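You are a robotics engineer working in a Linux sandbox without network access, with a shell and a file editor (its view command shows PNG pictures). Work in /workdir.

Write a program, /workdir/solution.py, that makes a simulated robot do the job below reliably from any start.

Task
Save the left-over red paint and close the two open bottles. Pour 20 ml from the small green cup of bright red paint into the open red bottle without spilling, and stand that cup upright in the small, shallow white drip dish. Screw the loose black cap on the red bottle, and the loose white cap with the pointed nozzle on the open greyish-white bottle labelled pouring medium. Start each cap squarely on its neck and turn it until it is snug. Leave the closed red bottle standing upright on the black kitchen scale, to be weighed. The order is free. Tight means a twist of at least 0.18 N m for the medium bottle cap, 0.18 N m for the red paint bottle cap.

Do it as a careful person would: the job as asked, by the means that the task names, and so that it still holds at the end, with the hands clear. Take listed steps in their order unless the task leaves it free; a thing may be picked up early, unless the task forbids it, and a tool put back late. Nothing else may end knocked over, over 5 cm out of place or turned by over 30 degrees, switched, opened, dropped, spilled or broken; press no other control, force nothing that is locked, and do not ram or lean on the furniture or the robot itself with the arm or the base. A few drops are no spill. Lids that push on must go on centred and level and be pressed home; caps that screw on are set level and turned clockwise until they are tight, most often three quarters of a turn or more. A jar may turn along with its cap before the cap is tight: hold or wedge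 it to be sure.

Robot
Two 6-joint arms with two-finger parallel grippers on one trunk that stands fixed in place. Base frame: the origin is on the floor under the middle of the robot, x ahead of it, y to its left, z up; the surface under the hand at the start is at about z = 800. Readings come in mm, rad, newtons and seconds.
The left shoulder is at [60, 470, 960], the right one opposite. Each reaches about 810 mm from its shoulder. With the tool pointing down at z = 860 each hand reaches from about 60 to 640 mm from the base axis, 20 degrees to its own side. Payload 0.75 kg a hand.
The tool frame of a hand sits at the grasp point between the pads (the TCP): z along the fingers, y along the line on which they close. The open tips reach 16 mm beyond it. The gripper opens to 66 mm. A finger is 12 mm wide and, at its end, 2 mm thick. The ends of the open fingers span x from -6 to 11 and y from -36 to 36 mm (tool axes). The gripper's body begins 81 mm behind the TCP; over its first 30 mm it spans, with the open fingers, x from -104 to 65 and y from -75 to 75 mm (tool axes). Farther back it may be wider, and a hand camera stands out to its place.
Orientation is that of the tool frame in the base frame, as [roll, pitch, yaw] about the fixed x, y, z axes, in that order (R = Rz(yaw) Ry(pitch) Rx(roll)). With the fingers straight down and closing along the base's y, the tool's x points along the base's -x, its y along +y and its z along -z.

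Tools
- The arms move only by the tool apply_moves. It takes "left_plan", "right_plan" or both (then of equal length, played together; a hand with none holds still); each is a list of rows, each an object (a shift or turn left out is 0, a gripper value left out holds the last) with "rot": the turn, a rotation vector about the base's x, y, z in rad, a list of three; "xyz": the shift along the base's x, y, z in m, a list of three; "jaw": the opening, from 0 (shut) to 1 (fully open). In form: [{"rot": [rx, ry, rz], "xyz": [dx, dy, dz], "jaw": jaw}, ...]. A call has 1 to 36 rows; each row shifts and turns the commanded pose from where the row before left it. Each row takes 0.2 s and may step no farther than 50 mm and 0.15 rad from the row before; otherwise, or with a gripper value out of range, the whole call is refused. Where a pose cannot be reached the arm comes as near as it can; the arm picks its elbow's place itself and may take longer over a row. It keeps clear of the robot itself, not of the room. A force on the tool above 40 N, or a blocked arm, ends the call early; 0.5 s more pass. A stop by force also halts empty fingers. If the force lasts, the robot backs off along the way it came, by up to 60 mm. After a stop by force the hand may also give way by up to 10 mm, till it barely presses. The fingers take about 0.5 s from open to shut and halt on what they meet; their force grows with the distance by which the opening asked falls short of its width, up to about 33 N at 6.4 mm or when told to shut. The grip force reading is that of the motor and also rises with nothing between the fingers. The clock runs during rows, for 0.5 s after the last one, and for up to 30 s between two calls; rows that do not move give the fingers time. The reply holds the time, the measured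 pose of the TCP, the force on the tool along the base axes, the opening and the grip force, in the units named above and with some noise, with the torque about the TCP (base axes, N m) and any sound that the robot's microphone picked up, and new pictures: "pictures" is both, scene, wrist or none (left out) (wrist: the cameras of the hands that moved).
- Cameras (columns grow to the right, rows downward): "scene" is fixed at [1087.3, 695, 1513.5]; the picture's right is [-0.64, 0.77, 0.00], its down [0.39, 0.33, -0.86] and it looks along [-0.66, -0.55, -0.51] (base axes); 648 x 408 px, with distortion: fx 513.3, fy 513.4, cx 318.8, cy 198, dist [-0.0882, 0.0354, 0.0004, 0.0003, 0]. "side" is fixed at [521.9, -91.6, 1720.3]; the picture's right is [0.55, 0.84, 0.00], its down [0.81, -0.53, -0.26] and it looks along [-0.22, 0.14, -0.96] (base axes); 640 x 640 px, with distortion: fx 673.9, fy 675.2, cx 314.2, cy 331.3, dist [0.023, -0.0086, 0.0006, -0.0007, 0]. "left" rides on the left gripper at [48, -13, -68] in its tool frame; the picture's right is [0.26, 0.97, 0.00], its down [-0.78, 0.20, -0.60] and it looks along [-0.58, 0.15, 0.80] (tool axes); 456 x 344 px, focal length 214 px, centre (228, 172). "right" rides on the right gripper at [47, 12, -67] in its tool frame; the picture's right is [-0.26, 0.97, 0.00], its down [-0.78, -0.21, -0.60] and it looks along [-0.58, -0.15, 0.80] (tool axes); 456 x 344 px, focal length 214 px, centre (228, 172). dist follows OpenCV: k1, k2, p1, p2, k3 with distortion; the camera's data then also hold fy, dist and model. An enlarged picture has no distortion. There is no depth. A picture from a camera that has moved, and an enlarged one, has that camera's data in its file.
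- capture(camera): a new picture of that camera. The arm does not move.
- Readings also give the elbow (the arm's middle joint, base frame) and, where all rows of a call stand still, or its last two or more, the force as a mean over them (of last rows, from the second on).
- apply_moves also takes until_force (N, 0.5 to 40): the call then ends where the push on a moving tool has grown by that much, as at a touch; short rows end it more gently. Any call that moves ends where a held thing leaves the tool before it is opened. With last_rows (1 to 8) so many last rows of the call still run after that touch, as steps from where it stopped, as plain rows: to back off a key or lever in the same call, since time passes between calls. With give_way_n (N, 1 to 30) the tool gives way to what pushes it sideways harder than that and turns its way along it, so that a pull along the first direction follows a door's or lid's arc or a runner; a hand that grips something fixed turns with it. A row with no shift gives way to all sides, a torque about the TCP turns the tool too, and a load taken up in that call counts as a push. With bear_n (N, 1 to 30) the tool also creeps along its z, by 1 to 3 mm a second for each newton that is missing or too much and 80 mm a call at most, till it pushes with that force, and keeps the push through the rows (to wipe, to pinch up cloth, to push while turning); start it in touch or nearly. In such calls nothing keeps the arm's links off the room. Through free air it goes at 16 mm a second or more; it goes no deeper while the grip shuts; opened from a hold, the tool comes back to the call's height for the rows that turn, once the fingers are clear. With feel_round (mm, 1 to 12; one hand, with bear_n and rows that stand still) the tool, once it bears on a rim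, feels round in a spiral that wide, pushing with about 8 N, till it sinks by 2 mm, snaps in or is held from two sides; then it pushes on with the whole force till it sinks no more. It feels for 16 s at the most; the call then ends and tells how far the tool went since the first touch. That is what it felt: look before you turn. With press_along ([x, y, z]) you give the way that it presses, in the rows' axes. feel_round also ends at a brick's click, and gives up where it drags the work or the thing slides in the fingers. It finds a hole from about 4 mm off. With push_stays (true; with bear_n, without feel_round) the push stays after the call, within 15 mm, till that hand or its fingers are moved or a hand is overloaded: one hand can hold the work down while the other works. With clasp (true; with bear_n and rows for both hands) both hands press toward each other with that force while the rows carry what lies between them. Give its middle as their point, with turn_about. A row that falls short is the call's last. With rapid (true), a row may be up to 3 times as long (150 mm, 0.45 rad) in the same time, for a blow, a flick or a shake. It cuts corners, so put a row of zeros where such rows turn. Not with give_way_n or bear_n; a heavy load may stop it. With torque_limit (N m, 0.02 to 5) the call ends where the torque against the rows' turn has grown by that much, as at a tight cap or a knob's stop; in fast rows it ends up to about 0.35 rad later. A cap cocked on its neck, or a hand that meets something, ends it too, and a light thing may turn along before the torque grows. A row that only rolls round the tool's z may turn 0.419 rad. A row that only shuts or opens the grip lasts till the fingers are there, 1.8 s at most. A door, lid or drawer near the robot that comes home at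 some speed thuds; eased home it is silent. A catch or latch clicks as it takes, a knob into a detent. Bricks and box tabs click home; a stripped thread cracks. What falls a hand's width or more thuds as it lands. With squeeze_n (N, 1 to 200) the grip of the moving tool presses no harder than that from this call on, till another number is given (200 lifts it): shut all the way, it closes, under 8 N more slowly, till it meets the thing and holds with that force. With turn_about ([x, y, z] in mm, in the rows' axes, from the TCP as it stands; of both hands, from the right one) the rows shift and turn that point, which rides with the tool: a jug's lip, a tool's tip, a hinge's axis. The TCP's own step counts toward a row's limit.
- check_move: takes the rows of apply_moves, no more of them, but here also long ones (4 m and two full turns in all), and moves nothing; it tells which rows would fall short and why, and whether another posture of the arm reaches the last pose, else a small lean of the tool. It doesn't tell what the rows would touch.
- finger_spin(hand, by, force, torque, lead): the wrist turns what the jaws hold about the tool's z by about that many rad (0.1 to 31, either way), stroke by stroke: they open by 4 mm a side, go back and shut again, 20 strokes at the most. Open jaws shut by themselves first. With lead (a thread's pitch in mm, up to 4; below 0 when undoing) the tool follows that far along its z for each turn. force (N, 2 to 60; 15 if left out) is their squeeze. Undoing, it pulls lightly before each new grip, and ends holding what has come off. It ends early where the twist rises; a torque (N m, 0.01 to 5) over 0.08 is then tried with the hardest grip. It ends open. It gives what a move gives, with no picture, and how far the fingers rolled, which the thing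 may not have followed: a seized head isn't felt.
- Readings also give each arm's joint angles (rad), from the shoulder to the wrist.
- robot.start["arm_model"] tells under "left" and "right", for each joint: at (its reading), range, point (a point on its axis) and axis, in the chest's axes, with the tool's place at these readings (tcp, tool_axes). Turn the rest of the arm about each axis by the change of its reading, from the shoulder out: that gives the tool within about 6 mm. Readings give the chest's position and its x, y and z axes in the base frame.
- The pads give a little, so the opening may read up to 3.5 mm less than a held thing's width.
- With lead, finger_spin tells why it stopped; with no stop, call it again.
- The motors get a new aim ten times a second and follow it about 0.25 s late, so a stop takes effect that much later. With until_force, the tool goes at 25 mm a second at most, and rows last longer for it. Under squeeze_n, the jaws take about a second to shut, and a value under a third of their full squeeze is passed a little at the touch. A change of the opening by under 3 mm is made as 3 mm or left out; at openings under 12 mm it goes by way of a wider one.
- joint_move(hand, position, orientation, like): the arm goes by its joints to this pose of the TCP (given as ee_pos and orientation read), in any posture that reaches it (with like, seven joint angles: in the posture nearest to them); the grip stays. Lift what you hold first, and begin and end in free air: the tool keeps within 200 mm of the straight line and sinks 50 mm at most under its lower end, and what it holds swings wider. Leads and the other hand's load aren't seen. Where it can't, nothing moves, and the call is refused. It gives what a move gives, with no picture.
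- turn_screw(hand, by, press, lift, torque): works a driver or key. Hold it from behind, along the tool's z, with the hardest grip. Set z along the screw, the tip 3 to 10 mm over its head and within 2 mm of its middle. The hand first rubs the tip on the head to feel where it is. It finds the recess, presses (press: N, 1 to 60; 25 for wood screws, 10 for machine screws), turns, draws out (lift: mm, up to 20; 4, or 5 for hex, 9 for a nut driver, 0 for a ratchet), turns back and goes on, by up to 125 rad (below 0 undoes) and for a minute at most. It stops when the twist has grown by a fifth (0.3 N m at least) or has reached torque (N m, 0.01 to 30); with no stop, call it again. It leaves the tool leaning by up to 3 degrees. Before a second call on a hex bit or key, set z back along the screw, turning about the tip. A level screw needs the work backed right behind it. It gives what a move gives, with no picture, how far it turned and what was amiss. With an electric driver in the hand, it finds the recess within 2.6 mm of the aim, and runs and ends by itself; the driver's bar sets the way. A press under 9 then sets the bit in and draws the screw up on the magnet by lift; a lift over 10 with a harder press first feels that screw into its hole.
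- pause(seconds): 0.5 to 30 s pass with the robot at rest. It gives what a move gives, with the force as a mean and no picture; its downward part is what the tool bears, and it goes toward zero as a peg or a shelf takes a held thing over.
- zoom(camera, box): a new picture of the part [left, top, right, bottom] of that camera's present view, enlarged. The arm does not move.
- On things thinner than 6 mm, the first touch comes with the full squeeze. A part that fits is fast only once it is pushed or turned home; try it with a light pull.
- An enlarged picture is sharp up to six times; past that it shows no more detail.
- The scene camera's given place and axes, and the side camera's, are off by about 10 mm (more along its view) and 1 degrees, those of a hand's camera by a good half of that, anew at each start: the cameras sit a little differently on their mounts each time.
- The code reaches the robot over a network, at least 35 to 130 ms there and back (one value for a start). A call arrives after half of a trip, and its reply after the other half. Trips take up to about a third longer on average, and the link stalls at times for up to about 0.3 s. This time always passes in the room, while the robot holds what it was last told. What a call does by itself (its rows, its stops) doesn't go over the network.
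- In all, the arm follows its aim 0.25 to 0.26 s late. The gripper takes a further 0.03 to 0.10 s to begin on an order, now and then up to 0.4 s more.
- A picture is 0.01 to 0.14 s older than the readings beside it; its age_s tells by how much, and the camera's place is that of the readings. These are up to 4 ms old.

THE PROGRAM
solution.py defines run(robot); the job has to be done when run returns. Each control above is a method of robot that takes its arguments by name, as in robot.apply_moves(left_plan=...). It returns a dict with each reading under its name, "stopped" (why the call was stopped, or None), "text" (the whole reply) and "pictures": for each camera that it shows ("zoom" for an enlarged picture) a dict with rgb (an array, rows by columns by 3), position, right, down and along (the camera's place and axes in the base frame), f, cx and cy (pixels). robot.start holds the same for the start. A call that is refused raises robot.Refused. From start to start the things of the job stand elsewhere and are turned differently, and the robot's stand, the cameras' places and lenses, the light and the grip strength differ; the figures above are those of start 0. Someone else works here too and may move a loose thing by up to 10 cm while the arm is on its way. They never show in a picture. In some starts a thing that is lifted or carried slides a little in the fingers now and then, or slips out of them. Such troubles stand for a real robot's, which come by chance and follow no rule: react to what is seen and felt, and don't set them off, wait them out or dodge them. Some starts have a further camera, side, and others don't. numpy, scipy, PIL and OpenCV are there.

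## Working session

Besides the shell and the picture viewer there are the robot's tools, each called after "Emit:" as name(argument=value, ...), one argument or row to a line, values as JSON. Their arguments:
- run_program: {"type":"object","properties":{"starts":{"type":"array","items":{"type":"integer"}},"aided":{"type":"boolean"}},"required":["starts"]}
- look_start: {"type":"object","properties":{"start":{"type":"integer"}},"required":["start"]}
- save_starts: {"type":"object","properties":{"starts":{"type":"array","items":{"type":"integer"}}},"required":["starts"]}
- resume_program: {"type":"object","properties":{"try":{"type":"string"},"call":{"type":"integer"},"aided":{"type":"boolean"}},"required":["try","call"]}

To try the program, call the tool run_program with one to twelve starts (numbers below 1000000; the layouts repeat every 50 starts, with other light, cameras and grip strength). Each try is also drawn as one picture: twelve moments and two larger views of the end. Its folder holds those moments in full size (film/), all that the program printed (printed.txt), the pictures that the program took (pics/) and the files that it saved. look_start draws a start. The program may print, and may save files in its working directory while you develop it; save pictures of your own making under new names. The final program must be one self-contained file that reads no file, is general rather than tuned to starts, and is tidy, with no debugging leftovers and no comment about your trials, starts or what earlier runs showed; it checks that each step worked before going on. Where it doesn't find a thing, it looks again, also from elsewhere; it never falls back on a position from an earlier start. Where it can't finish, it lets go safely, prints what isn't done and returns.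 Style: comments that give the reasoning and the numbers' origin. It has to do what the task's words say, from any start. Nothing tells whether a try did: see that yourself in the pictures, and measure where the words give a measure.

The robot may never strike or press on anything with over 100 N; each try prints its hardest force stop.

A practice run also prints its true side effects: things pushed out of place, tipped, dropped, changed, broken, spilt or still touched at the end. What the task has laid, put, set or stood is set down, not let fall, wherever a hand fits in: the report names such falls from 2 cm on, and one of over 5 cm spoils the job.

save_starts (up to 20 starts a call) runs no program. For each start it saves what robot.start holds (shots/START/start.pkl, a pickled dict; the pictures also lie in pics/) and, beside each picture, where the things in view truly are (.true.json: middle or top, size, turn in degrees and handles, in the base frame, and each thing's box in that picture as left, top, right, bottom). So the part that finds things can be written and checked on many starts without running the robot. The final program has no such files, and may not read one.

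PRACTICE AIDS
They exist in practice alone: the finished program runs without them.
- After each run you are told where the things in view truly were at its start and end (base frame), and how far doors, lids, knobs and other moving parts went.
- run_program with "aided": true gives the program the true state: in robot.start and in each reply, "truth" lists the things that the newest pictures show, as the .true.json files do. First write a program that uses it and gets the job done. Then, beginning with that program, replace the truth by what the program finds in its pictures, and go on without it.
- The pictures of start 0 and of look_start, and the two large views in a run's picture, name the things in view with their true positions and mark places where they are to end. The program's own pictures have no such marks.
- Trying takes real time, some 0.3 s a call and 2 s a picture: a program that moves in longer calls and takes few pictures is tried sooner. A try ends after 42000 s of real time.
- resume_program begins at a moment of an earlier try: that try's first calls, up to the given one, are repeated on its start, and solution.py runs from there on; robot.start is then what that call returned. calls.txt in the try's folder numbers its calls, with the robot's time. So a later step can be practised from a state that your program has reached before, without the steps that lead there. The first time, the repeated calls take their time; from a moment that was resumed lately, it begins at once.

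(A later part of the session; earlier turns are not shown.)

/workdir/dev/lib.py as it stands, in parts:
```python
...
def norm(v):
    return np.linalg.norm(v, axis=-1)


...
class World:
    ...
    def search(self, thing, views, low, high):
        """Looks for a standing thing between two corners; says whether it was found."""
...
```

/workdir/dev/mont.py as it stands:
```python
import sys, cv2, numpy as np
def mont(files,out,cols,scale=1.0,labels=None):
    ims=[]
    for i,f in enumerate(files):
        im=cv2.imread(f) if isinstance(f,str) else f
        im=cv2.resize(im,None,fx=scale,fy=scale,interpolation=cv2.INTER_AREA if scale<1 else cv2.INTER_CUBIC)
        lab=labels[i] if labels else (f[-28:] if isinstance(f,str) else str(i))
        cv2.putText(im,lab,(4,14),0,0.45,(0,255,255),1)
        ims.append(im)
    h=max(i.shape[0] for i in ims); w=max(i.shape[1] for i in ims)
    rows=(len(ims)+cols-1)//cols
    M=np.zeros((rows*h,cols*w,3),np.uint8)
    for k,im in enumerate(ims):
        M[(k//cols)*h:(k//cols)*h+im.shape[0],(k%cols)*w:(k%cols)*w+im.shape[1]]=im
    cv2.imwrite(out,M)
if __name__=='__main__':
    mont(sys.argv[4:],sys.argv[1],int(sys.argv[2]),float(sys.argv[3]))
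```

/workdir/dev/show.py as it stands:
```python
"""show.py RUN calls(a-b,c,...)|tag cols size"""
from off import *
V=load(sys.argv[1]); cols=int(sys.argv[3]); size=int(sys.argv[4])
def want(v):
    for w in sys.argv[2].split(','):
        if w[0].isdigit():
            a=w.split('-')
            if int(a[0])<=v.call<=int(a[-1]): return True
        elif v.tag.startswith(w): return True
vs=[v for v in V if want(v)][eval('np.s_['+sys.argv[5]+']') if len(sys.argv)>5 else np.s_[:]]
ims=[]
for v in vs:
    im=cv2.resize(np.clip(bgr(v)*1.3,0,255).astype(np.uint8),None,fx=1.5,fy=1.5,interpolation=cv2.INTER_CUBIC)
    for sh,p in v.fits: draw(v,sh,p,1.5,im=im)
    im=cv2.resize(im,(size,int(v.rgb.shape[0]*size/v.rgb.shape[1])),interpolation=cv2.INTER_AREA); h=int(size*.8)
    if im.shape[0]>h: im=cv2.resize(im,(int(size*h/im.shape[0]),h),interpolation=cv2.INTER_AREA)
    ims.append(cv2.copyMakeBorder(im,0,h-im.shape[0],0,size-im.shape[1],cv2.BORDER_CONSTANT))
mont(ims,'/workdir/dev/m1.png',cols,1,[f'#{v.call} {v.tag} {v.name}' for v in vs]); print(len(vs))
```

```bash
cd /workdir; grep -h "measure_held" runs/03[0-9]_*/notes.txt | awk '{print}' | grep -v TROUBLE | python3 -c "
import sys,re,numpy as np
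for l in sys.stdin:
    m=re.search(r'moved \[(.*?)\] \[(.*?)\].*like (\S+)(?: true-mine \[(.*?)\])?',l)
    d=np.array(m.group(1).split(),float); r=np.array(m.group(2).split(),float); t=np.array(m.group(4).split(),float) if m.group(4) else np.zeros(3)
    if np.linalg.norm(d)>4.5 or np.linalg.norm(r)>5 or np.linalg.norm(t)>4.5: print(l[:200].rstrip())
"; grep -c measure_held runs/03[0-9]_*/notes.txt | tr '\n' ' '
```

```text
 587.0 #347 measure_held:medium bottle,right at [ 483.7 -159.2  819.6] moved [0.6 0.2 0.5] [-0.1 -0.3  0. ] deg tilt 0.2 like 0.33 true-mine [-3.8 10.9 -0.6] tilt 0
 665.0 #397 measure_held:white cap,right at [ 459.8 -164.   986.4] moved [ 1.1 -0.4 -0.1] [0.2 0.1 0. ] deg tilt 0.1 like 0.22 true-mine [-4.8 11.  -0.2] tilt 0
 702.0 #414 measure_held:white cap,right at [ 453.7 -165.9  984.9] moved [-1.5 -0.3  0.8] [-2.4  2.6 -0. ] deg tilt 3.5 like 0.25 true-mine [-4.8 10.9  0.4] tilt 3
 821.3 #482 measure_held:medium bottle,right at [ 488.5 -212.7  820.2] moved [ 0.1 -0.4  0.1] [-0.4  0.6 -0. ] deg tilt 0.5 like 0.34 true-mine [ -3.9  11.  -17.3] tilt 0
 254.6 #108 measure_held:cup,left at [403.4 249.2 842.6] moved [1.6 0.3 1.7] [-0.9  3.  -0.8] deg tilt 2.6 like 0.63 true-mine [-5.5 -0.7  0.6] tilt 3
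 244.5 #107 measure_held:cup,left at [399.4 247.8 837.2] moved [1.3 0.1 0.1] [ 1.7  1.2 -2.9] deg tilt 2.1 like 0.61 true-mine [-5.  0.  0.] tilt 2
 137.0 #60 measure_held:cup,left at [407.7 242.1 836. ] moved [0.4 1.4 0.3] [-0.2  0.   2.5] deg tilt 0.3 like 0.57 true-mine [-7.8 10.   0.2] tilt 0
 238.5 #105 measure_held:cup,left at [410.9 244.1 838.5] moved [ 0.8  2.  -0.7] [ 0.3  0.4 -0.1] deg tilt 0.8 like 0.56 true-mine [-8.8 11.3  0.7] tilt 1
 213.1 #109 measure_held:cup,left,right at [411.9 372.2 947.7] moved [-1.   0.4  0.4] [ 0.3 -0.  -1.3] deg tilt 0.1 like 0.53 true-mine [-2.9  3.8  0.5] tilt 0
 297.9 #189 measure_held:cup,left at [588.3 140.2 824.6] moved [0.4 1.3 0.8] [-0.5 -0.3 -2.4] deg tilt 0.7 like 0.45 true-mine [-1.1  4.5  0.6] tilt 1
 136.4 #58 measure_held:red bottle,left at [385.1 252.3 835.2] moved [ 1.6 -1.9 -2.1] [ 0.   0.1 -0. ] deg tilt 0.4 like 0.47 true-mine [11.4 -5.5 -0.9] tilt 1
 225.9 #115 measure_held:cup,left,right at [399.8 330.2 950.7] moved [0.2 0.7 0. ] [-1.7  0.8  0.3] deg tilt 2.0 like 0.57 true-mine [11.  -4.1 -0.5] tilt 4
 303.7 #184 measure_held:cup,left at [575.4 153.1 820.1] moved [-0.5  1.7 -0.7] [ 0.1 -1.5  0.5] deg tilt 1.2 like 0.48 true-mine [10.1 -7.1  3.1] tilt 2
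 356.8 #217 measure_held:red bottle,left at [260.9  36.6 825.5] moved [-1.6  0.8  6.1] [ 0.  -0.4  0. ] deg tilt 0.2 like 0.19 true-mine [ 10.3  -4.6 -20.2] tilt 0
 451.4 #279 measure_held:black cap,right at [249.8  19.1 974.9] moved [ 0.2  0.2 -0.6] [ 0.4 -0.7  0. ] deg tilt 1.0 like 0.28 true-mine [10.3 -4.1  0.2] tilt 0
 551.6 #332 measure_held:red bottle,left at [384.9 254.2 839.5] moved [-0.9  0.2 -0.2] [0.5 0.5 0. ] deg tilt 0.6 like 0.44 true-mine [11.  -4.4 -2.5] tilt 1
 634.3 #389 measure_held:medium bottle,right at [ 463.8 -145.2  818.2] moved [1.3 0.1 0.7] [-0.1 -0.4  0. ] deg tilt 0.5 like 0.32 true-mine [ 9.3 -5.4 -0.2] tilt 1
 717.6 #444 measure_held:white cap,right at [ 437.1 -153.2  985.4] moved [-1.5  0.2 -0.5] [ 0.5  2.2 -0. ] deg tilt 2.4 like 0.28 true-mine [ 9.  -5.7  0.8] tilt 0
 819.1 #502 measure_held:medium bottle,right at [ 433.  -226.8  819. ] moved [-0.3  0.8 -0.4] [0.1 0.5 0. ] deg tilt 0.4 like 0.29 true-mine [  8.4  -5.9 -17.1] tilt 0
 182.2 #94 measure_held:cup,left,right at [331.6 178.1 952.1] moved [1.9 1.9 0.3] [-0.2 -1.  -1.1] deg tilt 0.7 like 0.59 true-mine [-5.4 -2.3  0.1] tilt 0
 268.8 #175 measure_held:cup,left at [509.7 -12.  820.9] moved [-0.9  1.8  0.3] [2.1 0.5 0. ] deg tilt 2.5 like 0.54 true-mine [-4.4 -1.  -0.7] tilt 1
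 134.6 #63 measure_held:red bottle,left at [391.2 251.6 837.4] moved [ 0.2 -0.4  0.7] [ 0.1 -0.1  0. ] deg tilt 0.3 like 0.53 true-mine [ 7.2 -2.5 -0.1] tilt 0
 203.2 #111 measure_held:cup,left,right at [330.1 199.7 953. ] moved [-0.3 -1.5  0.9] [-0.4 -0.3 -0.1] deg tilt 0.5 like 0.57 true-mine [ 5.8 -3.  -0.8] tilt 0
 285.2 #189 measure_held:cup,left at [591.8 178.1 823.8] moved [ 1.1  0.9 -0.3] [ 1.1 -0.4  0.2] deg tilt 1.6 like 0.53 true-mine [ 5.5 -2.4 -0.6] tilt 1
 341.1 #225 measure_held:red bottle,left at [267.6  32.4 815.5] moved [ 0.7  0.2 -2.3] [ 0.2  0.  -0. ] deg tilt 0.7 like 0.39 true-mine [ 7.  -1.6 -0.2] tilt 0
 428.4 #285 measure_held:black cap,right at [247.6  10.2 976.7] moved [-1.   0.1 -1.4] [-1.1 -0.3  0. ] deg tilt 1.0 like 0.27 true-mine [ 7.4 -2.4 -0.7] tilt 2
 533.2 #343 measure_held:red bottle,left at [387.6 252.1 839.1] moved [-1.1 -0.8  1.7] [-0.3  0.4  0. ] deg tilt 0.4 like 0.47 true-mine [ 7.9 -2.3 -3.1] tilt 0
 585.7 #379 measure_held:medium bottle,right at [ 469.7 -148.2  818.7] moved [0.3 1.3 0.9] [ 0.1 -0.1  0. ] deg tilt 0.2 like 0.29 true-mine [ 7.5 -1.8 -0.7] tilt 0
 675.9 #440 measure_held:white cap,right at [ 439.4 -153.3  985.9] moved [-2.1  0.9 -0.4] [ 0.8 -0.5  0. ] deg tilt 0.3 like 0.32 true-mine [ 7.7 -1.7  0.3] tilt 0
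 683.6 #448 measure_held:white cap,right at [ 386.  -229.   821.4] moved [-0.6 -0.9  0. ] [-0.   0.2  0. ] deg tilt 0.2 like 0.24 true-mine [ 8.  -1.9  0.8] tilt 0
 789.0 #513 measure_held:white cap,right at [ 441.6 -156.2  984.9] moved [-2.1  0.3 -0.4] [ 0.1  1.5 -0. ] deg tilt 1.3 like 0.32 true-mine [ 5.9 -1.9  0.3] tilt 1
 828.4 #535 measure_held:white cap,right at [ 447.7 -152.1  986.5] moved [-2.1 -0.5  1.6] [-1.2 10.1  0. ] deg tilt 11.7 like 0.32 true-mine [ 5.5 -1.6  0.2] tilt 10
 836.2 #543 measure_held:white cap,right at [ 386.7 -229.   820.1] moved [ 0.3 -0.  -0.1] [-0.5  0.2 -0. ] deg tilt 0.6 like 0.23 true-mine [ 6.2 -1.3  0.1] tilt 2
 934.4 #602 measure_held:white cap,right at [ 447.1 -156.3  986.6] moved [-1.3  0.   0. ] [ 0.   0.2 -0. ] deg tilt 0.6 like 0.32 true-mine [ 6.2 -1.8 -0.4] tilt 1
1040.4 #660 measure_held:medium bottle,right at [ 444.6 -237.8  819.5] moved [-0.  -2.3  2.3] [-0.8 -0.5  0. ] deg tilt 1.5 like 0.29 true-mine [  7.7  -1.4 -18.6] tilt 1
 125.0 #51 measure_held:red bottle,left at [396.1 348.6 834.1] moved [ 0.8  1.5 -5. ] [ 0.8  1.  -0. ] deg tilt 1.4 like 0.54 true-mine [2.1 2.  0.2] tilt 1
 124.5 #53 measure_held:red bottle,left at [394.5 253.8 838.2] moved [-0.1  0.6 -0.3] [ 0.5 -0.2  0. ] deg tilt 0.7 like 0.55 true-mine [ 4.3 -3.3  0.1] tilt 1
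 188.8 #97 measure_held:cup,left,right at [430.5 318.9 955.3] moved [0.  0.2 0.8] [ 0.1  0.1 -0.5] deg tilt 0.3 like 0.57 true-mine [ 5.6 -2.8 -0.1] tilt 1
 272.4 #176 measure_held:cup,left at [588.5 167.4 821.9] moved [-1.  -1.1 -0.1] [ 0.3 -0.1 -0.7] deg tilt 0.9 like 0.52 true-mine [ 5.3 -6.   0.3] tilt 1
 559.7 #357 measure_held:red bottle,left at [393.1 253.2 839.4] moved [-0.2  0.9  0.9] [ 0.7 -0.2  0. ] deg tilt 0.7 like 0.49 true-mine [ 4.2 -3.4 -2.3] tilt 1
 689.5 #447 measure_held:white cap,right at [ 425.9 -133.7  985.1] moved [1.9 0.8 0.5] [ 0.2  0.3 -0. ] deg tilt 0.3 like 0.29 true-mine [ 2.  -4.4  0.1] tilt 0
 792.0 #507 measure_held:medium bottle,right at [509.9 -78.9 820.7] moved [ 0.8 -1.1  0.9] [-0.4  0.   0. ] deg tilt 0.7 like 0.32 true-mine [  2.5  -6.  -17.8] tilt 0
 216.3 #110 measure_held:cup,left,right at [403.7 330.  948.9] moved [-2.4  0.4  0.5] [-0.2 -1.2 -0.1] deg tilt 0.9 like 0.35 true-mine [ 4.7 -4.   0.3] tilt 2
 270.7 #167 measure_held:cup,left,right at [409.6 326.1 952. ] moved [ 0.6 -0.4  1. ] [-3.1 -1.5  1.4] deg tilt 3.5 like 0.42 true-mine [ 5.1 -4.6  0.3] tilt 1
 299.8 #191 measure_held:cup,left,right at [407.7 327.4 950. ] moved [-0.  -0.1  0.1] [-0.4  0.2  0.6] deg tilt 0.8 like 0.45 true-mine [ 5.1 -4.7 -0.8] tilt 3
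 327.6 #213 measure_held:cup,left,right at [409.2 327.9 950.9] moved [0.5 0.7 0.4] [ 0.9 -0.3 -0. ] deg tilt 0.9 like 0.47 true-mine [ 5.  -5.5 -0.7] tilt 3
 369.5 #231 measure_held:cup,left at [407.9  67.1 818.1] moved [-5.6 -3.1 -1.2] [-2.3  6.2  4. ] deg tilt 6.7 like 0.29 true-mine [ 5.3 -4.4  0.3] tilt 3
 456.1 #293 measure_held:cup,left at [571.4 190.7 821.1] moved [-1.7 -1.1 -0.3] [-0.5 -0.4  2.3] deg tilt 0.4 like 0.56 true-mine [ 1.7 -5.8  1.1] tilt 1
 709.0 #448 measure_held:red bottle,left at [392.6 254.9 836.1] moved [-0.6  0.5  0.7] [ 0.7 -0.5 -0. ] deg tilt 1.1 like 0.49 true-mine [ 3.  -3.6 -2. ] tilt 1
1014.9 #631 measure_held:medium bottle,right at [521.3 -89.1 822.6] moved [1.  0.  1.7] [-0.2 -0.3  0. ] deg tilt 0.5 like 0.30 true-mine [  0.1  -4.6 -17.7] tilt 0
 135.0 #62 measure_held:red bottle,left at [398.5 193.7 840.1] moved [-0.3 -1.   1.3] [ 0.4  0.5 -0. ] deg tilt 0.6 like 0.54 true-mine [-5.2  3.6 -1.8] tilt 0
 292.1 #199 measure_held:cup,left at [584.9 -40.7 826.3] moved [ 2.  -1.8  2.1] [-0.8  0.5  1. ] deg tilt 0.8 like 0.49 true-mine [-2.1  5.4 -0.1] tilt 1
 612.5 #394 measure_held:red bottle,left at [399.4 194.7 839.3] moved [-1.6  1.  -0.4] [ 0.7  0.8 -0. ] deg tilt 0.8 like 0.41 true-mine [-5.4  4.3  0.7] tilt 1
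 885.8 #566 measure_held:medium bottle,right at [ 448.6 -222.5  820.1] moved [0.1 0.8 1.1] [0. 0. 0.] deg tilt 0.2 like 0.27 true-mine [  0.4   3.8 -18.2] tilt 0
 219.8 #111 measure_held:cup,left,right at [410.1 374.9 950.5] moved [-0.7 -0.1  1.3] [ 0.2  0.  -1.1] deg tilt 0.8 like 0.54 true-mine [-1.5  4.2  0.7] tilt 1
 326.4 #210 measure_held:cup,left at [589.7 133.5 808.8] moved [ 0.2 -3.9  5. ] [-7.7 -4.8  1.6] deg tilt 9.4 like 0.48 true-mine [ 0.8  4.9 -1.3] tilt 10
 336.9 #222 measure_held:cup,left at [478.3  77.7 820. ] moved [ 3.  -2.2 -1.4] [-0.2 -1.2  2. ] deg tilt 0.9 like 0.42 true-mine [-0.9  5.5  0.2] tilt 2
 352.6 #235 measure_held:cup,left at [474.6  78.1 800.5] moved [-0.5  0.4  0.8] [ 0.2  1.1 -0.8] deg tilt 1.2 like 0.39 true-mine [-0.2  4.9 -0.3] tilt 0
 389.8 #274 measure_held:cup,left at [587.6 138.2 822.3] moved [0.  0.6 1.1] [-0.4  0.4 -0.9] deg tilt 0.9 like 0.51 true-mine [-1.   4.7 -0.1] tilt 0
 402.6 #284 measure_held:cup,left at [591.6 136.5 803.5] moved [ 1.2  0.2 -0.8] [ 0.6 -0.9 -0.6] deg tilt 1.4 like 0.37 true-mine [-2.   4.6  0.7] tilt 0
 842.8 #564 measure_held:white cap,right at [398.5 -93.6 988.8] moved [-2.7 -0.6  3. ] [-10.7   0.   -0.1] deg tilt 10.1 like 0.15 true-mine [10.7  0.4 -3.2] tilt 32
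 852.7 #573 measure_held:white cap,right at [ 357.1 -182.6  822.6] moved [ 0.   0.2 -0.5] [0.2 0.4 0. ] deg tilt 0.5 like 0.14 true-mine [ 8.9 -5.2 -3.4] tilt 30
1077.2 #714 measure_held:medium bottle,right at [ 445.7 -168.2  820.4] moved [ 0.4  0.6 -0.3] [0.2 0.3 0. ] deg tilt 0.4 like 0.28 true-mine [  0.8   1.7 -17.5] tilt 0
1086.2 #721 measure_held:medium bottle,right at [ 448.1 -170.   799.8] moved [ 0.4 -0.6 -0.2] [-0.3 -0.  -0. ] deg tilt 0.2 like 0.31 true-mine [  0.2   1.  -16.9] tilt 0
 133.9 #57 measure_held:red bottle,left at [402.4 343.  835.3] moved [ 6.6 -1.6 -4.7] [-1.5 -2.8  0. ] deg tilt 3.7 like 0.47 true-mine [ 1.7  2.4 -0.9] tilt 4
 334.3 #213 measure_held:red bottle,left at [273.2  31.2 821.1] moved [-0.1  1.9  0.5] [-0.   0.3  0. ] deg tilt 0.2 like 0.29 true-mine [  0.7   2.1 -20.8] tilt 1
 347.4 #228 measure_held:red bottle,left at [273.3  30.3 821.9] moved [-0.8  3.3  0.1] [ 1.7 -0.   0. ] deg tilt 1.5 like 0.22 true-mine [  0.9   2.7 -21.5] tilt 2
 371.2 #251 measure_held:red bottle,left at [275.9  28.4 821.8] moved [ 2.  -0.1  0.6] [ 0.3 -1.1 -0. ] deg tilt 1.6 like 0.32 true-mine [  1.2   2.  -21.4] tilt 0
 393.8 #273 measure_held:red bottle,left at [272.8  28.5 820.8] moved [ 0.5  0.7 -1. ] [ 0.5 -0.1 -0. ] deg tilt 0.3 like 0.28 true-mine [  1.2   1.8 -20.5] tilt 0
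 416.2 #295 measure_held:red bottle,left at [273.4  28.3 820.8] moved [ 1.4 -0.2 -0.2] [ 0.  -1.1  0. ] deg tilt 0.9 like 0.27 true-mine [  1.8   1.7 -20.5] tilt 1
 439.6 #317 measure_held:red bottle,left at [272.7  27.8 820.7] moved [ 0.1 -0.  -0.6] [ 0.4  0.4 -0. ] deg tilt 0.5 like 0.28 true-mine [  1.7   1.4 -20.4] tilt 0
 125.1 #53 measure_held:red bottle,left at [395.2 254.4 838.1] moved [-0.6  0.3  0.6] [ 0.6 -0.2 -0. ] deg tilt 1.0 like 0.54 true-mine [ 3.2 -3.2 -0.8] tilt 1
 269.7 #171 measure_held:cup,left at [570.9 188.6 821.9] moved [-0.1 -0.1 -1.9] [-0.7 -1.2 -1.7] deg tilt 1.4 like 0.45 true-mine [ 0.7 -5.9 -1.7] tilt 1
 286.6 #184 measure_held:cup,left at [570.6 189.3 802.2] moved [-1.1 -0.8 -1.4] [ 0.7  1.1 -0.3] deg tilt 1.6 like 0.50 true-mine [ 1.9 -4.8  3.1] tilt 2
 553.7 #345 measure_held:red bottle,left at [398.  250.4 820.6] moved [ 1.1 -0.4  1.9] [-0.  -0.8  0. ] deg tilt 1.3 like 0.42 true-mine [ 2.6 -3.1 -3.5] tilt 0
 802.9 #504 measure_held:medium bottle,right at [518.6 -88.7 820.2] moved [-0.9 -0.6  1.8] [-0.6  0.6 -0. ] deg tilt 1.1 like 0.33 true-mine [  0.1  -3.6 -18.3] tilt 0
 821.9 #517 measure_held:medium bottle,right at [520.9 -87.5 801. ] moved [-0.4 -0.7 -0.8] [-0.1 -0.  -0. ] deg tilt 0.6 like 0.31 true-mine [ -0.   -3.8 -18.1] tilt 1
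 206.9 #110 measure_held:cup,left,right at [328.2 225.6 950.8] moved [-0.1 -0.5  0.7] [ 0.2 -0.1  0.2] deg tilt 0.6 like 0.63 true-mine [-4.3 -2.3  0.4] tilt 1
 829.3 #504 measure_held:medium bottle,right at [ 495.8 -246.9  823.7] moved [-0.6  1.2  0.9] [0.3 0.3 0. ] deg tilt 0.1 like 0.27 true-mine [ -2.9  -2.9 -17.8] tilt 0
 839.9 #511 measure_held:medium bottle,right at [ 499.4 -246.7  800.8] moved [ 0.3  0.5 -0.1] [0.1 0.  0. ] deg tilt 0.7 like 0.32 true-mine [ -3.5  -2.7 -17.9] tilt 0
 132.7 #57 measure_held:red bottle,left at [449.5 303.  836.8] moved [ 0.4 -0.4  0.1] [-0.3  0.2  0. ] deg tilt 0.3 like 0.55 true-mine [-1.8 -4.2 -0.4] tilt 0
 303.1 #189 measure_held:cup,left at [508.5 128.3 808.1] moved [ 7.  -0.2  5.8] [ 1.2 -7.4 -1.2] deg tilt 7.5 like 0.52 true-mine [-3.1 -1.8  1.4] tilt 7
 323.3 #205 measure_held:cup,left at [499.  125.7 807.9] moved [-2.1 -2.6  5.6] [-0.5  6.8  4. ] deg tilt 6.4 like 0.43 true-mine [-2.9  0.8  2.5] tilt 6
 645.1 #428 measure_held:red bottle,left at [448.  303.2 841.7] moved [-0.5  0.6  4.9] [ 0.5  0.8 -0. ] deg tilt 0.9 like 0.28 true-mine [ -0.9  -3.6 -18.6] tilt 1
 661.3 #441 measure_held:red bottle,left at [451.1 302.3 817.4] moved [ 3.4 -1.6  2.7] [-0.5  0.4  0. ] deg tilt 0.5 like 0.43 true-mine [-1.7 -3.7 -1.4] tilt 0
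 776.4 #522 measure_held:white cap,right at [365.9 -87.  984. ] moved [-0.1 -0.8  0.3] [-0.2  0.6 -0. ] deg tilt 0.7 like 0.33 true-mine [-3.1 -4.2 -0.8] tilt 0
 872.2 #577 measure_held:medium bottle,right at [ 515.3 -167.7  821. ] moved [ 0.  -1.1  0.8] [-0.4  0.4  0. ] deg tilt 0.6 like 0.29 true-mine [ -2.2  -3.9 -18.1] tilt 0
 883.1 #585 measure_held:medium bottle,right at [ 516.  -168.4  800.6] moved [-2.5 -1.1  0. ] [-0.5  0.7 -0. ] deg tilt 0.4 like 0.33 true-mine [ -2.5  -4.1 -17.7] tilt 0
 134.0 #59 measure_held:red bottle,left at [394.5 247.3 835.2] moved [ 0.1  0.9 -5.2] [ 0.1  0.3 -0. ] deg tilt 0.3 like 0.54 true-mine [ 5.2 -0.6  0.1] tilt 0
 144.9 #67 measure_held:red bottle,left at [392.4 251.1 817.8] moved [ 0.3 -0.   0.3] [ 0. -0. -0.] deg tilt 0.2 like 0.44 true-mine [4.7 0.1 0.5] tilt 0
 219.2 #108 measure_held:cup,left,right at [402.9 323.1 946.8] moved [-2.1 -4.6 -3.8] [-13.1   5.2  -4.4] deg tilt 14.5 like 0.54 true-mine [5.4 0.8 0.3] tilt 14
 327.9 #204 measure_held:cup,left at [580.5  96.7 805.2] moved [-1.2  1.2  2.3] [-0.6  1.3  5.6] deg tilt 1.2 like 0.51 true-mine [ 5.1 -0.   0. ] tilt 2
 382.3 #240 measure_held:red bottle,left at [309.6  -9.8 820.5] moved [-0.4  0.2 -0.6] [-0.1  0.5 -0. ] deg tilt 0.5 like 0.48 true-mine [ 6.  -0.8 -0.2] tilt 1
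 392.0 #247 measure_held:red bottle,left at [309.7  -9.5 800. ] moved [-0.1 -0.1 -0.2] [ 0.1  0.1 -0. ] deg tilt 0.2 like 0.41 true-mine [5.2 0.3 0.3] tilt 0
 469.9 #300 measure_held:black cap,right at [288.4 -24.8 972.2] moved [-0.7  0.   0.2] [ 3.9  0.5 -0. ] deg tilt 3.7 like 0.41 true-mine [ 6.5  0.3 -0.2] tilt 0
 580.4 #356 measure_held:red bottle,left at [392.1 249.9 838.9] moved [-0.2  1.   0.3] [ 0.3  0.2 -0. ] deg tilt 0.4 like 0.50 true-mine [ 5.4  0.4 -1.8] tilt 0
 593.8 #366 measure_held:red bottle,left at [391.7 250.  817.7] moved [-0.4  0.6 -0.4] [0.3 0.6 0. ] deg tilt 0.4 like 0.52 true-mine [ 4.9  0.3 -0.7] tilt 0
 643.5 #402 measure_held:medium bottle,right at [ 445.9 -111.5  818.5] moved [-0.1 -1.1  0.9] [-0.3  0.6  0. ] deg tilt 1.3 like 0.33 true-mine [ 5.4  0.8 -0.5] tilt 1
 655.9 #411 measure_held:medium bottle,right at [ 449.7 -108.9  800.6] moved [-1.5  0.   0.1] [-0.4  0.5 -0. ] deg tilt 0.3 like 0.36 true-mine [ 6.  -0.4 -0.6] tilt 0
 733.9 #464 measure_held:white cap,right at [ 426.1 -117.   986.9] moved [-0.9  0.2  0.6] [ 0.6  0.7 -0. ] deg tilt 1.3 like 0.34 true-mine [ 5.3 -0.  -0.7] tilt 1
 843.6 #526 measure_held:medium bottle,right at [508.5 -76.9 820.3] moved [0.2 0.6 2.1] [0.3 0.2 0. ] deg tilt 0.3 like 0.31 true-mine [  5.6  -0.6 -18.4] tilt 0
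 871.2 #546 measure_held:medium bottle,right at [507.8 -76.7 801.3] moved [-0.8 -0.8 -0.5] [-0.4  0.1 -0. ] deg tilt 0.3 like 0.37 true-mine [  5.5  -0.6 -18.4] tilt 0
runs/030_start64/notes.txt:4 runs/031_start0/notes.txt:2 runs/032_start0/notes.txt:2 runs/032_start64/notes.txt:2 runs/033_start66/notes.txt:8 runs/033_start67/notes.txt:9 runs/033_start68/notes.txt:8 runs/033_start69/notes.txt:14 runs/033_start70/notes.txt:5 runs/033_start71/notes.txt:9 runs/033_start72/notes.txt:14 runs/033_start73/notes.txt:10 runs/036_start66/notes.txt:23 runs/036_start70/notes.txt:11 runs/036_start72/notes.txt:15 runs/036_start74/notes.txt:15 runs/036_start75/notes.txt:21 runs/036_start76/notes.txt:15 
```

```bash
cd /workdir; python3 dev/show.py 036_start75 176-189 5 400; cp dev/m1.png dev/m2.png; python3 dev/show.py 036_start66 193-210 5 400; cat dev/off.py dev/t10.py
```

```text
9
9
import sys,pickle,glob,json,time; sys.path.insert(0,'/workdir/dev')
from lib import *
import lib
from mont import mont
np.set_printoptions(suppress=True,precision=2,linewidth=170)
class _U(pickle.Unpickler):
    def persistent_load(self,k): return None if k=='robot' else getattr(lib,k[6:])
def restore(p): return _U(open(p,'rb')).load()
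def rundir(r): return r if '/' in r else sorted(glob.glob('/workdir/runs/'+r+'*'))[0]
def load(run):
    V=restore(rundir(run)+'/log.pkl')
    for v in V: v.rgb=cv2.imdecode(v.rgb,1)
    return V
def bgr(v): return v.rgb[...,::-1].copy()
def draw(v,shape,pose,scale=2,col=(0,255,0),im=None,gain=1.4):
    if im is None: im=cv2.resize(np.clip(bgr(v)*gain,0,255).astype(np.uint8),None,fx=scale,fy=scale,interpolation=cv2.INTER_CUBIC)
    P,_=shape.outline(pose.inverse().at(v.pose.p))
    for u in (v.pixels(pose.at(P))+.5)*scale-.5:
        if abs(u).max()<1e4: cv2.circle(im,(int(u[0]*16),int(u[1]*16)),14,col,-1,cv2.LINE_AA,4)
    return im
def crop(im,v,c,rad,scale,size=400):
    u=(v.pixels(c)+.5)*scale; r=v.f*rad/norm(c-v.pose.p)*scale
    M=np.array([[size/2/r,0,size/2-u[0]*size/2/r],[0,size/2/r,size/2-u[1]*size/2/r]])
    return cv2.warpAffine(im,M,(size,size),flags=cv2.INTER_LINEAR)
from off import *
import itertools,os,collections
def groups(V):
    out=[]
    for v in V:
        if out and out[-1][-1].tag==v.tag and out[-1][-1].call==v.call-1 and v.name not in [w.name for w in out[-1]]: out[-1].append(v)
        else: out.append([v])
    return out
def name_of(sh):
    r,h=sh.radius,sh.height
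    return 'scale' if r>100 else 'dish' if h<12 else 'black cap' if h<17 else 'white cap' if h<50 else 'cup' if h<60 else 'medium bottle' if r>29 else 'red bottle'
def scenes(run):
    W=World(None)
    for g in groups(load(run)):
        if not g[0].fits: continue
        if g[0].tag.startswith('refresh'):
            for t in W.things.values(): t.rest=None
        for sh,p in g[0].fits:
            t=W.things[name_of(sh)]; t.shape,t.rest=sh,p
        yield W,g
if __name__=='__main__':
    S=collections.defaultdict(list); rng=np.random.default_rng(0)
    for run in sorted(glob.glob('/workdir/runs/033*')+glob.glob('/workdir/runs/029*')):
        if not os.path.exists(run+'/log.pkl'): continue
        for W,g in scenes(run):
            kind=g[0].tag.split(':')[0]; key=(run[-2:],g[0].call)
            if kind in('measure','measure_held'):
                t=W.things[name_of(g[0].fits[0][0])]
                S[t.name,kind].append((*W.likeness(t,t.pose,g),*key))
                if kind=='measure':
                    S[t.name,'measure noside'].append((*W.likeness(t,t.pose,[v for v in g if v.name!='side']),*key))
            elif kind=='refresh':
                for t in W.others():
                    if t.pose.p[2]>819: continue
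                    l=W.likeness(t,t.pose,g)
                    if l[1]>.5: S[t.name,'refresh'].append((*l,*key))
                    if t.name in('medium bottle','white cap','dish'):
                        a=rng.uniform(0,7); p=Pose(W.on_surface(t.pose.p+heading(a)*rng.uniform(20,100)),t.pose.R)
                        if W.room_for(t,p):
                            l=W.likeness(t,p,g)
                            if l[1]>.5: S[t.name,'null'].append((*l,*key)); S[t.name,'null fit'].append((*W.likeness(t,W.fit(t,p,g,3),g),*key))
    pickle.dump(dict(S),open('/tmp/S.pkl','wb'))
    for k in sorted(S):
        a=sorted(S[k],reverse='null' in k[1]); print(k,len(a),np.percentile([x[0] for x in a],[5,50,95]),['%.2f/%.1f %s#%d'%x for x in a[:4]])
```

View /workdir/dev/m2.png

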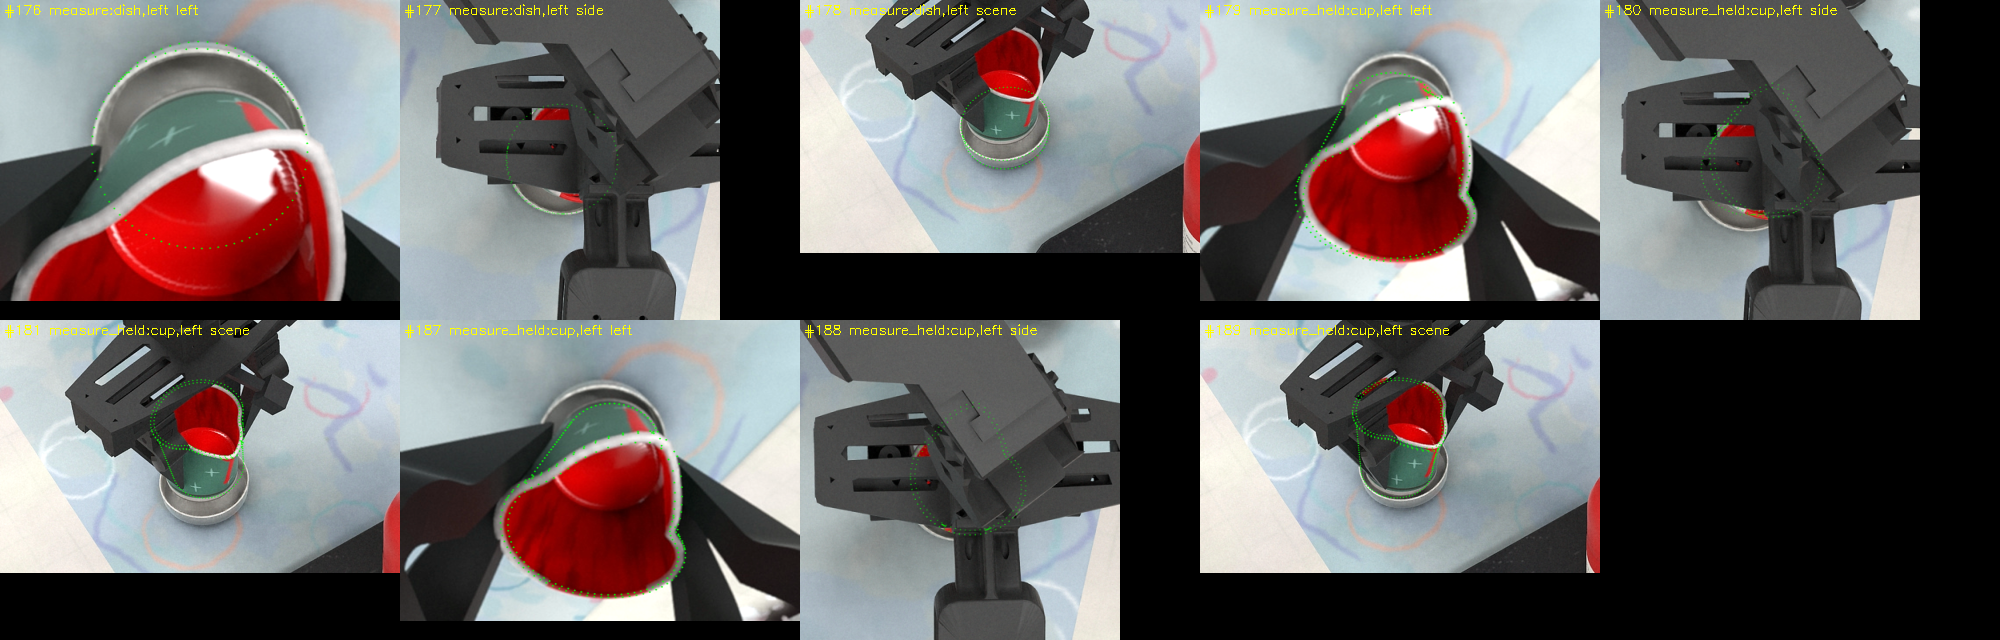

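View /workdir/dev/m1.png

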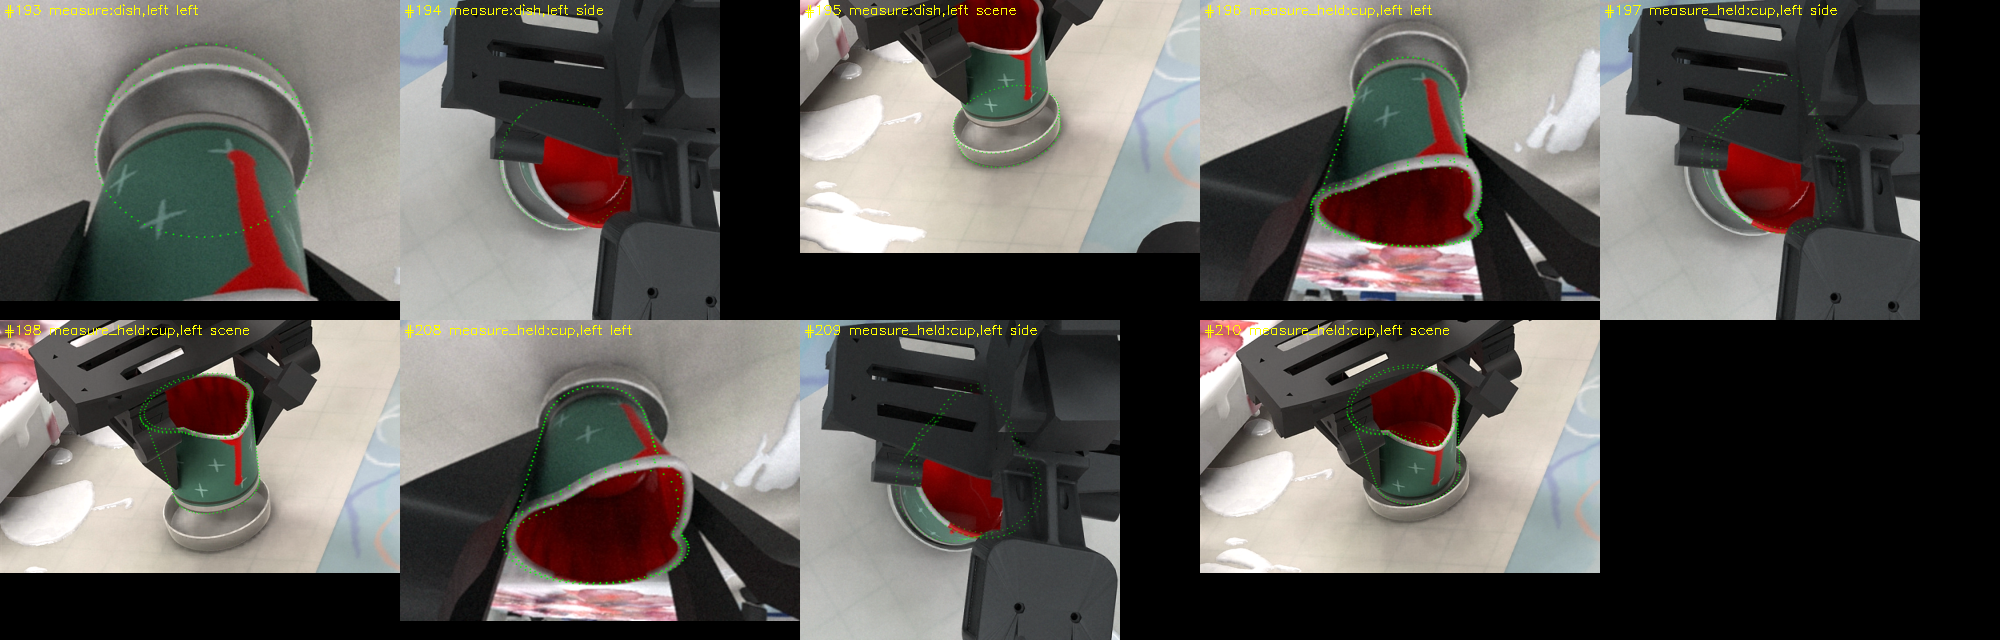

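```bash
cd /workdir/dev; cat mv2.py; python3 mv2.py 036_start66 188-211; python3 mv2.py 036_start66 275-285
```

```text
from off import *
M=restore(rundir(sys.argv[1])+'/moves.pkl'); a,b=map(int,sys.argv[2].split('-')); prev={}
for m in M:
    c0=prev.get(m['arm'],m['cmd']); prev[m['arm']]=m['cmd']
    if a<=m['call']<=b: print(m['call'],m['arm'][0],'%2d'%m['n'],m['pose'].p.round(1),'dcmd',((m['cmd']-c0)*1000).round().astype(int),'dq',((m['q']-m['q0'])*1000).round().astype(int),'cmd-q',((m['cmd']-m['q'])*1000).round().astype(int))
188 l 12 [554.4 162.7 989.7] dcmd [ 287  258 -428 -219   31  894] dq [ 282  256 -428 -213   35  894] cmd-q [  5  -5 -18  -1   5   4]
189 l 12 [585.5 136.6 856.9] dcmd [   4  255  -25   15 -232  -16] dq [   8  263  -39   13 -216  -10] cmd-q [  1 -13  -4   1 -11  -1]
199 l  7 [587.7 137.2 850.3] dcmd [  0   6  19  -5 -31 -22] dq [ -1   0  26  -2 -45 -25] cmd-q [  1  -6 -12  -2   3   1]
200 l  7 [586.8 137.2 840.4] dcmd [ 1 15  5  0 -6  4] dq [ 1 18 -4  1 -2  0] cmd-q [  2 -10  -2  -3  -1   6]
201 l  3 [585.7 137.9 838. ] dcmd [ 0  0 -5 -1  9  2] dq [ 0 -1 10 -1 -5  2] cmd-q [  2  -9 -18  -3  13   6]
202 l  3 [585.8 137.7 840.4] dcmd [  0   0 -13  -1   6   0] dq [  0   1 -11  -1  13   1] cmd-q [  1 -10 -19  -3   7   5]
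203 l  3 [589.2 136.7 844.8] dcmd [  0   0  -4   0 -12   0] dq [ -1   1 -14  -3   0  -3] cmd-q [  2 -11 -10   0  -5   7]
204 l  3 [590.5 135.4 844.9] dcmd [ 0  0  6  4 -3  1] dq [ 2  1 -1 -3 -8 11] cmd-q [  1 -12  -2   7   0  -3]
205 l  3 [588.  136.7 841.9] dcmd [-5  0  7  6 15 -4] dq [-3  0  9 13  4 -7] cmd-q [ -1 -12  -4   0  11   0]
206 l  7 [589.  136.5 838.9] dcmd [  4   4  18  -8 -33  -3] dq [  2  -1  13  -6 -22  -1] cmd-q [ 1 -8  1 -2  1 -2]
207 l  7 [588.5 137.1 837.1] dcmd [ 1  2  5  0  0 -2] dq [ 0  0  5 -1 -3 -5] cmd-q [ 2 -6  0 -1  5  1]
211 l  8 [587.2 137.3 855.1] dcmd [  0 -72 -37  -2  55  -1] dq [  0 -17 -31   0  57  -1] cmd-q [  2 -61  -6  -3   2   1]
275 l  7 [584.6 139.5 846. ] dcmd [ 13   1  40 -21 -40  32] dq [  8   1  30 -25 -33  37] cmd-q [ 1 -7 -9  2 -2 -2]
276 l  3 [585.1 137.7 849.6] dcmd [  0   0 -22   5  10 -11] dq [  0   1 -14   7  11 -12] cmd-q [  1  -8 -17   0  -2   0]
277 l  3 [586.3 137.  849.6] dcmd [ 0  0  0 -1 -6  5] dq [ 0  1  0 -1 -8  0] cmd-q [  0  -9 -16   0   0   6]
278 l  7 [585.4 137.4 842.3] dcmd [ -1   9  20  -2 -19   7] dq [  0   6  13   0 -16   7] cmd-q [-1 -6 -9 -2 -3  6]
279 l  3 [585.9 138.1 840.7] dcmd [-1  0  0 -2 -3  0] dq [ 0  4 -4 -5  2  5] cmd-q [ -2 -10  -6   1  -8   1]
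280 l  3 [586.4 138.  841. ] dcmd [ -1   0 -16   1   8  -6] dq [ 0  0 -1 -1 -1  0] cmd-q [ -2 -10 -20   3   1  -5]
281 l  7 [588.  137.3 837.6] dcmd [ -1   8  23   4 -29  -6] dq [ -2   0  15   5 -29  -6] cmd-q [ -2  -2 -12   2   1  -6]
285 l  4 [587.9 137.2 836.8] dcmd [0 0 0 0 0 0] dq [ 0  1  0  0 -1  0] cmd-q [ -2  -4 -12   2   2  -6]
```

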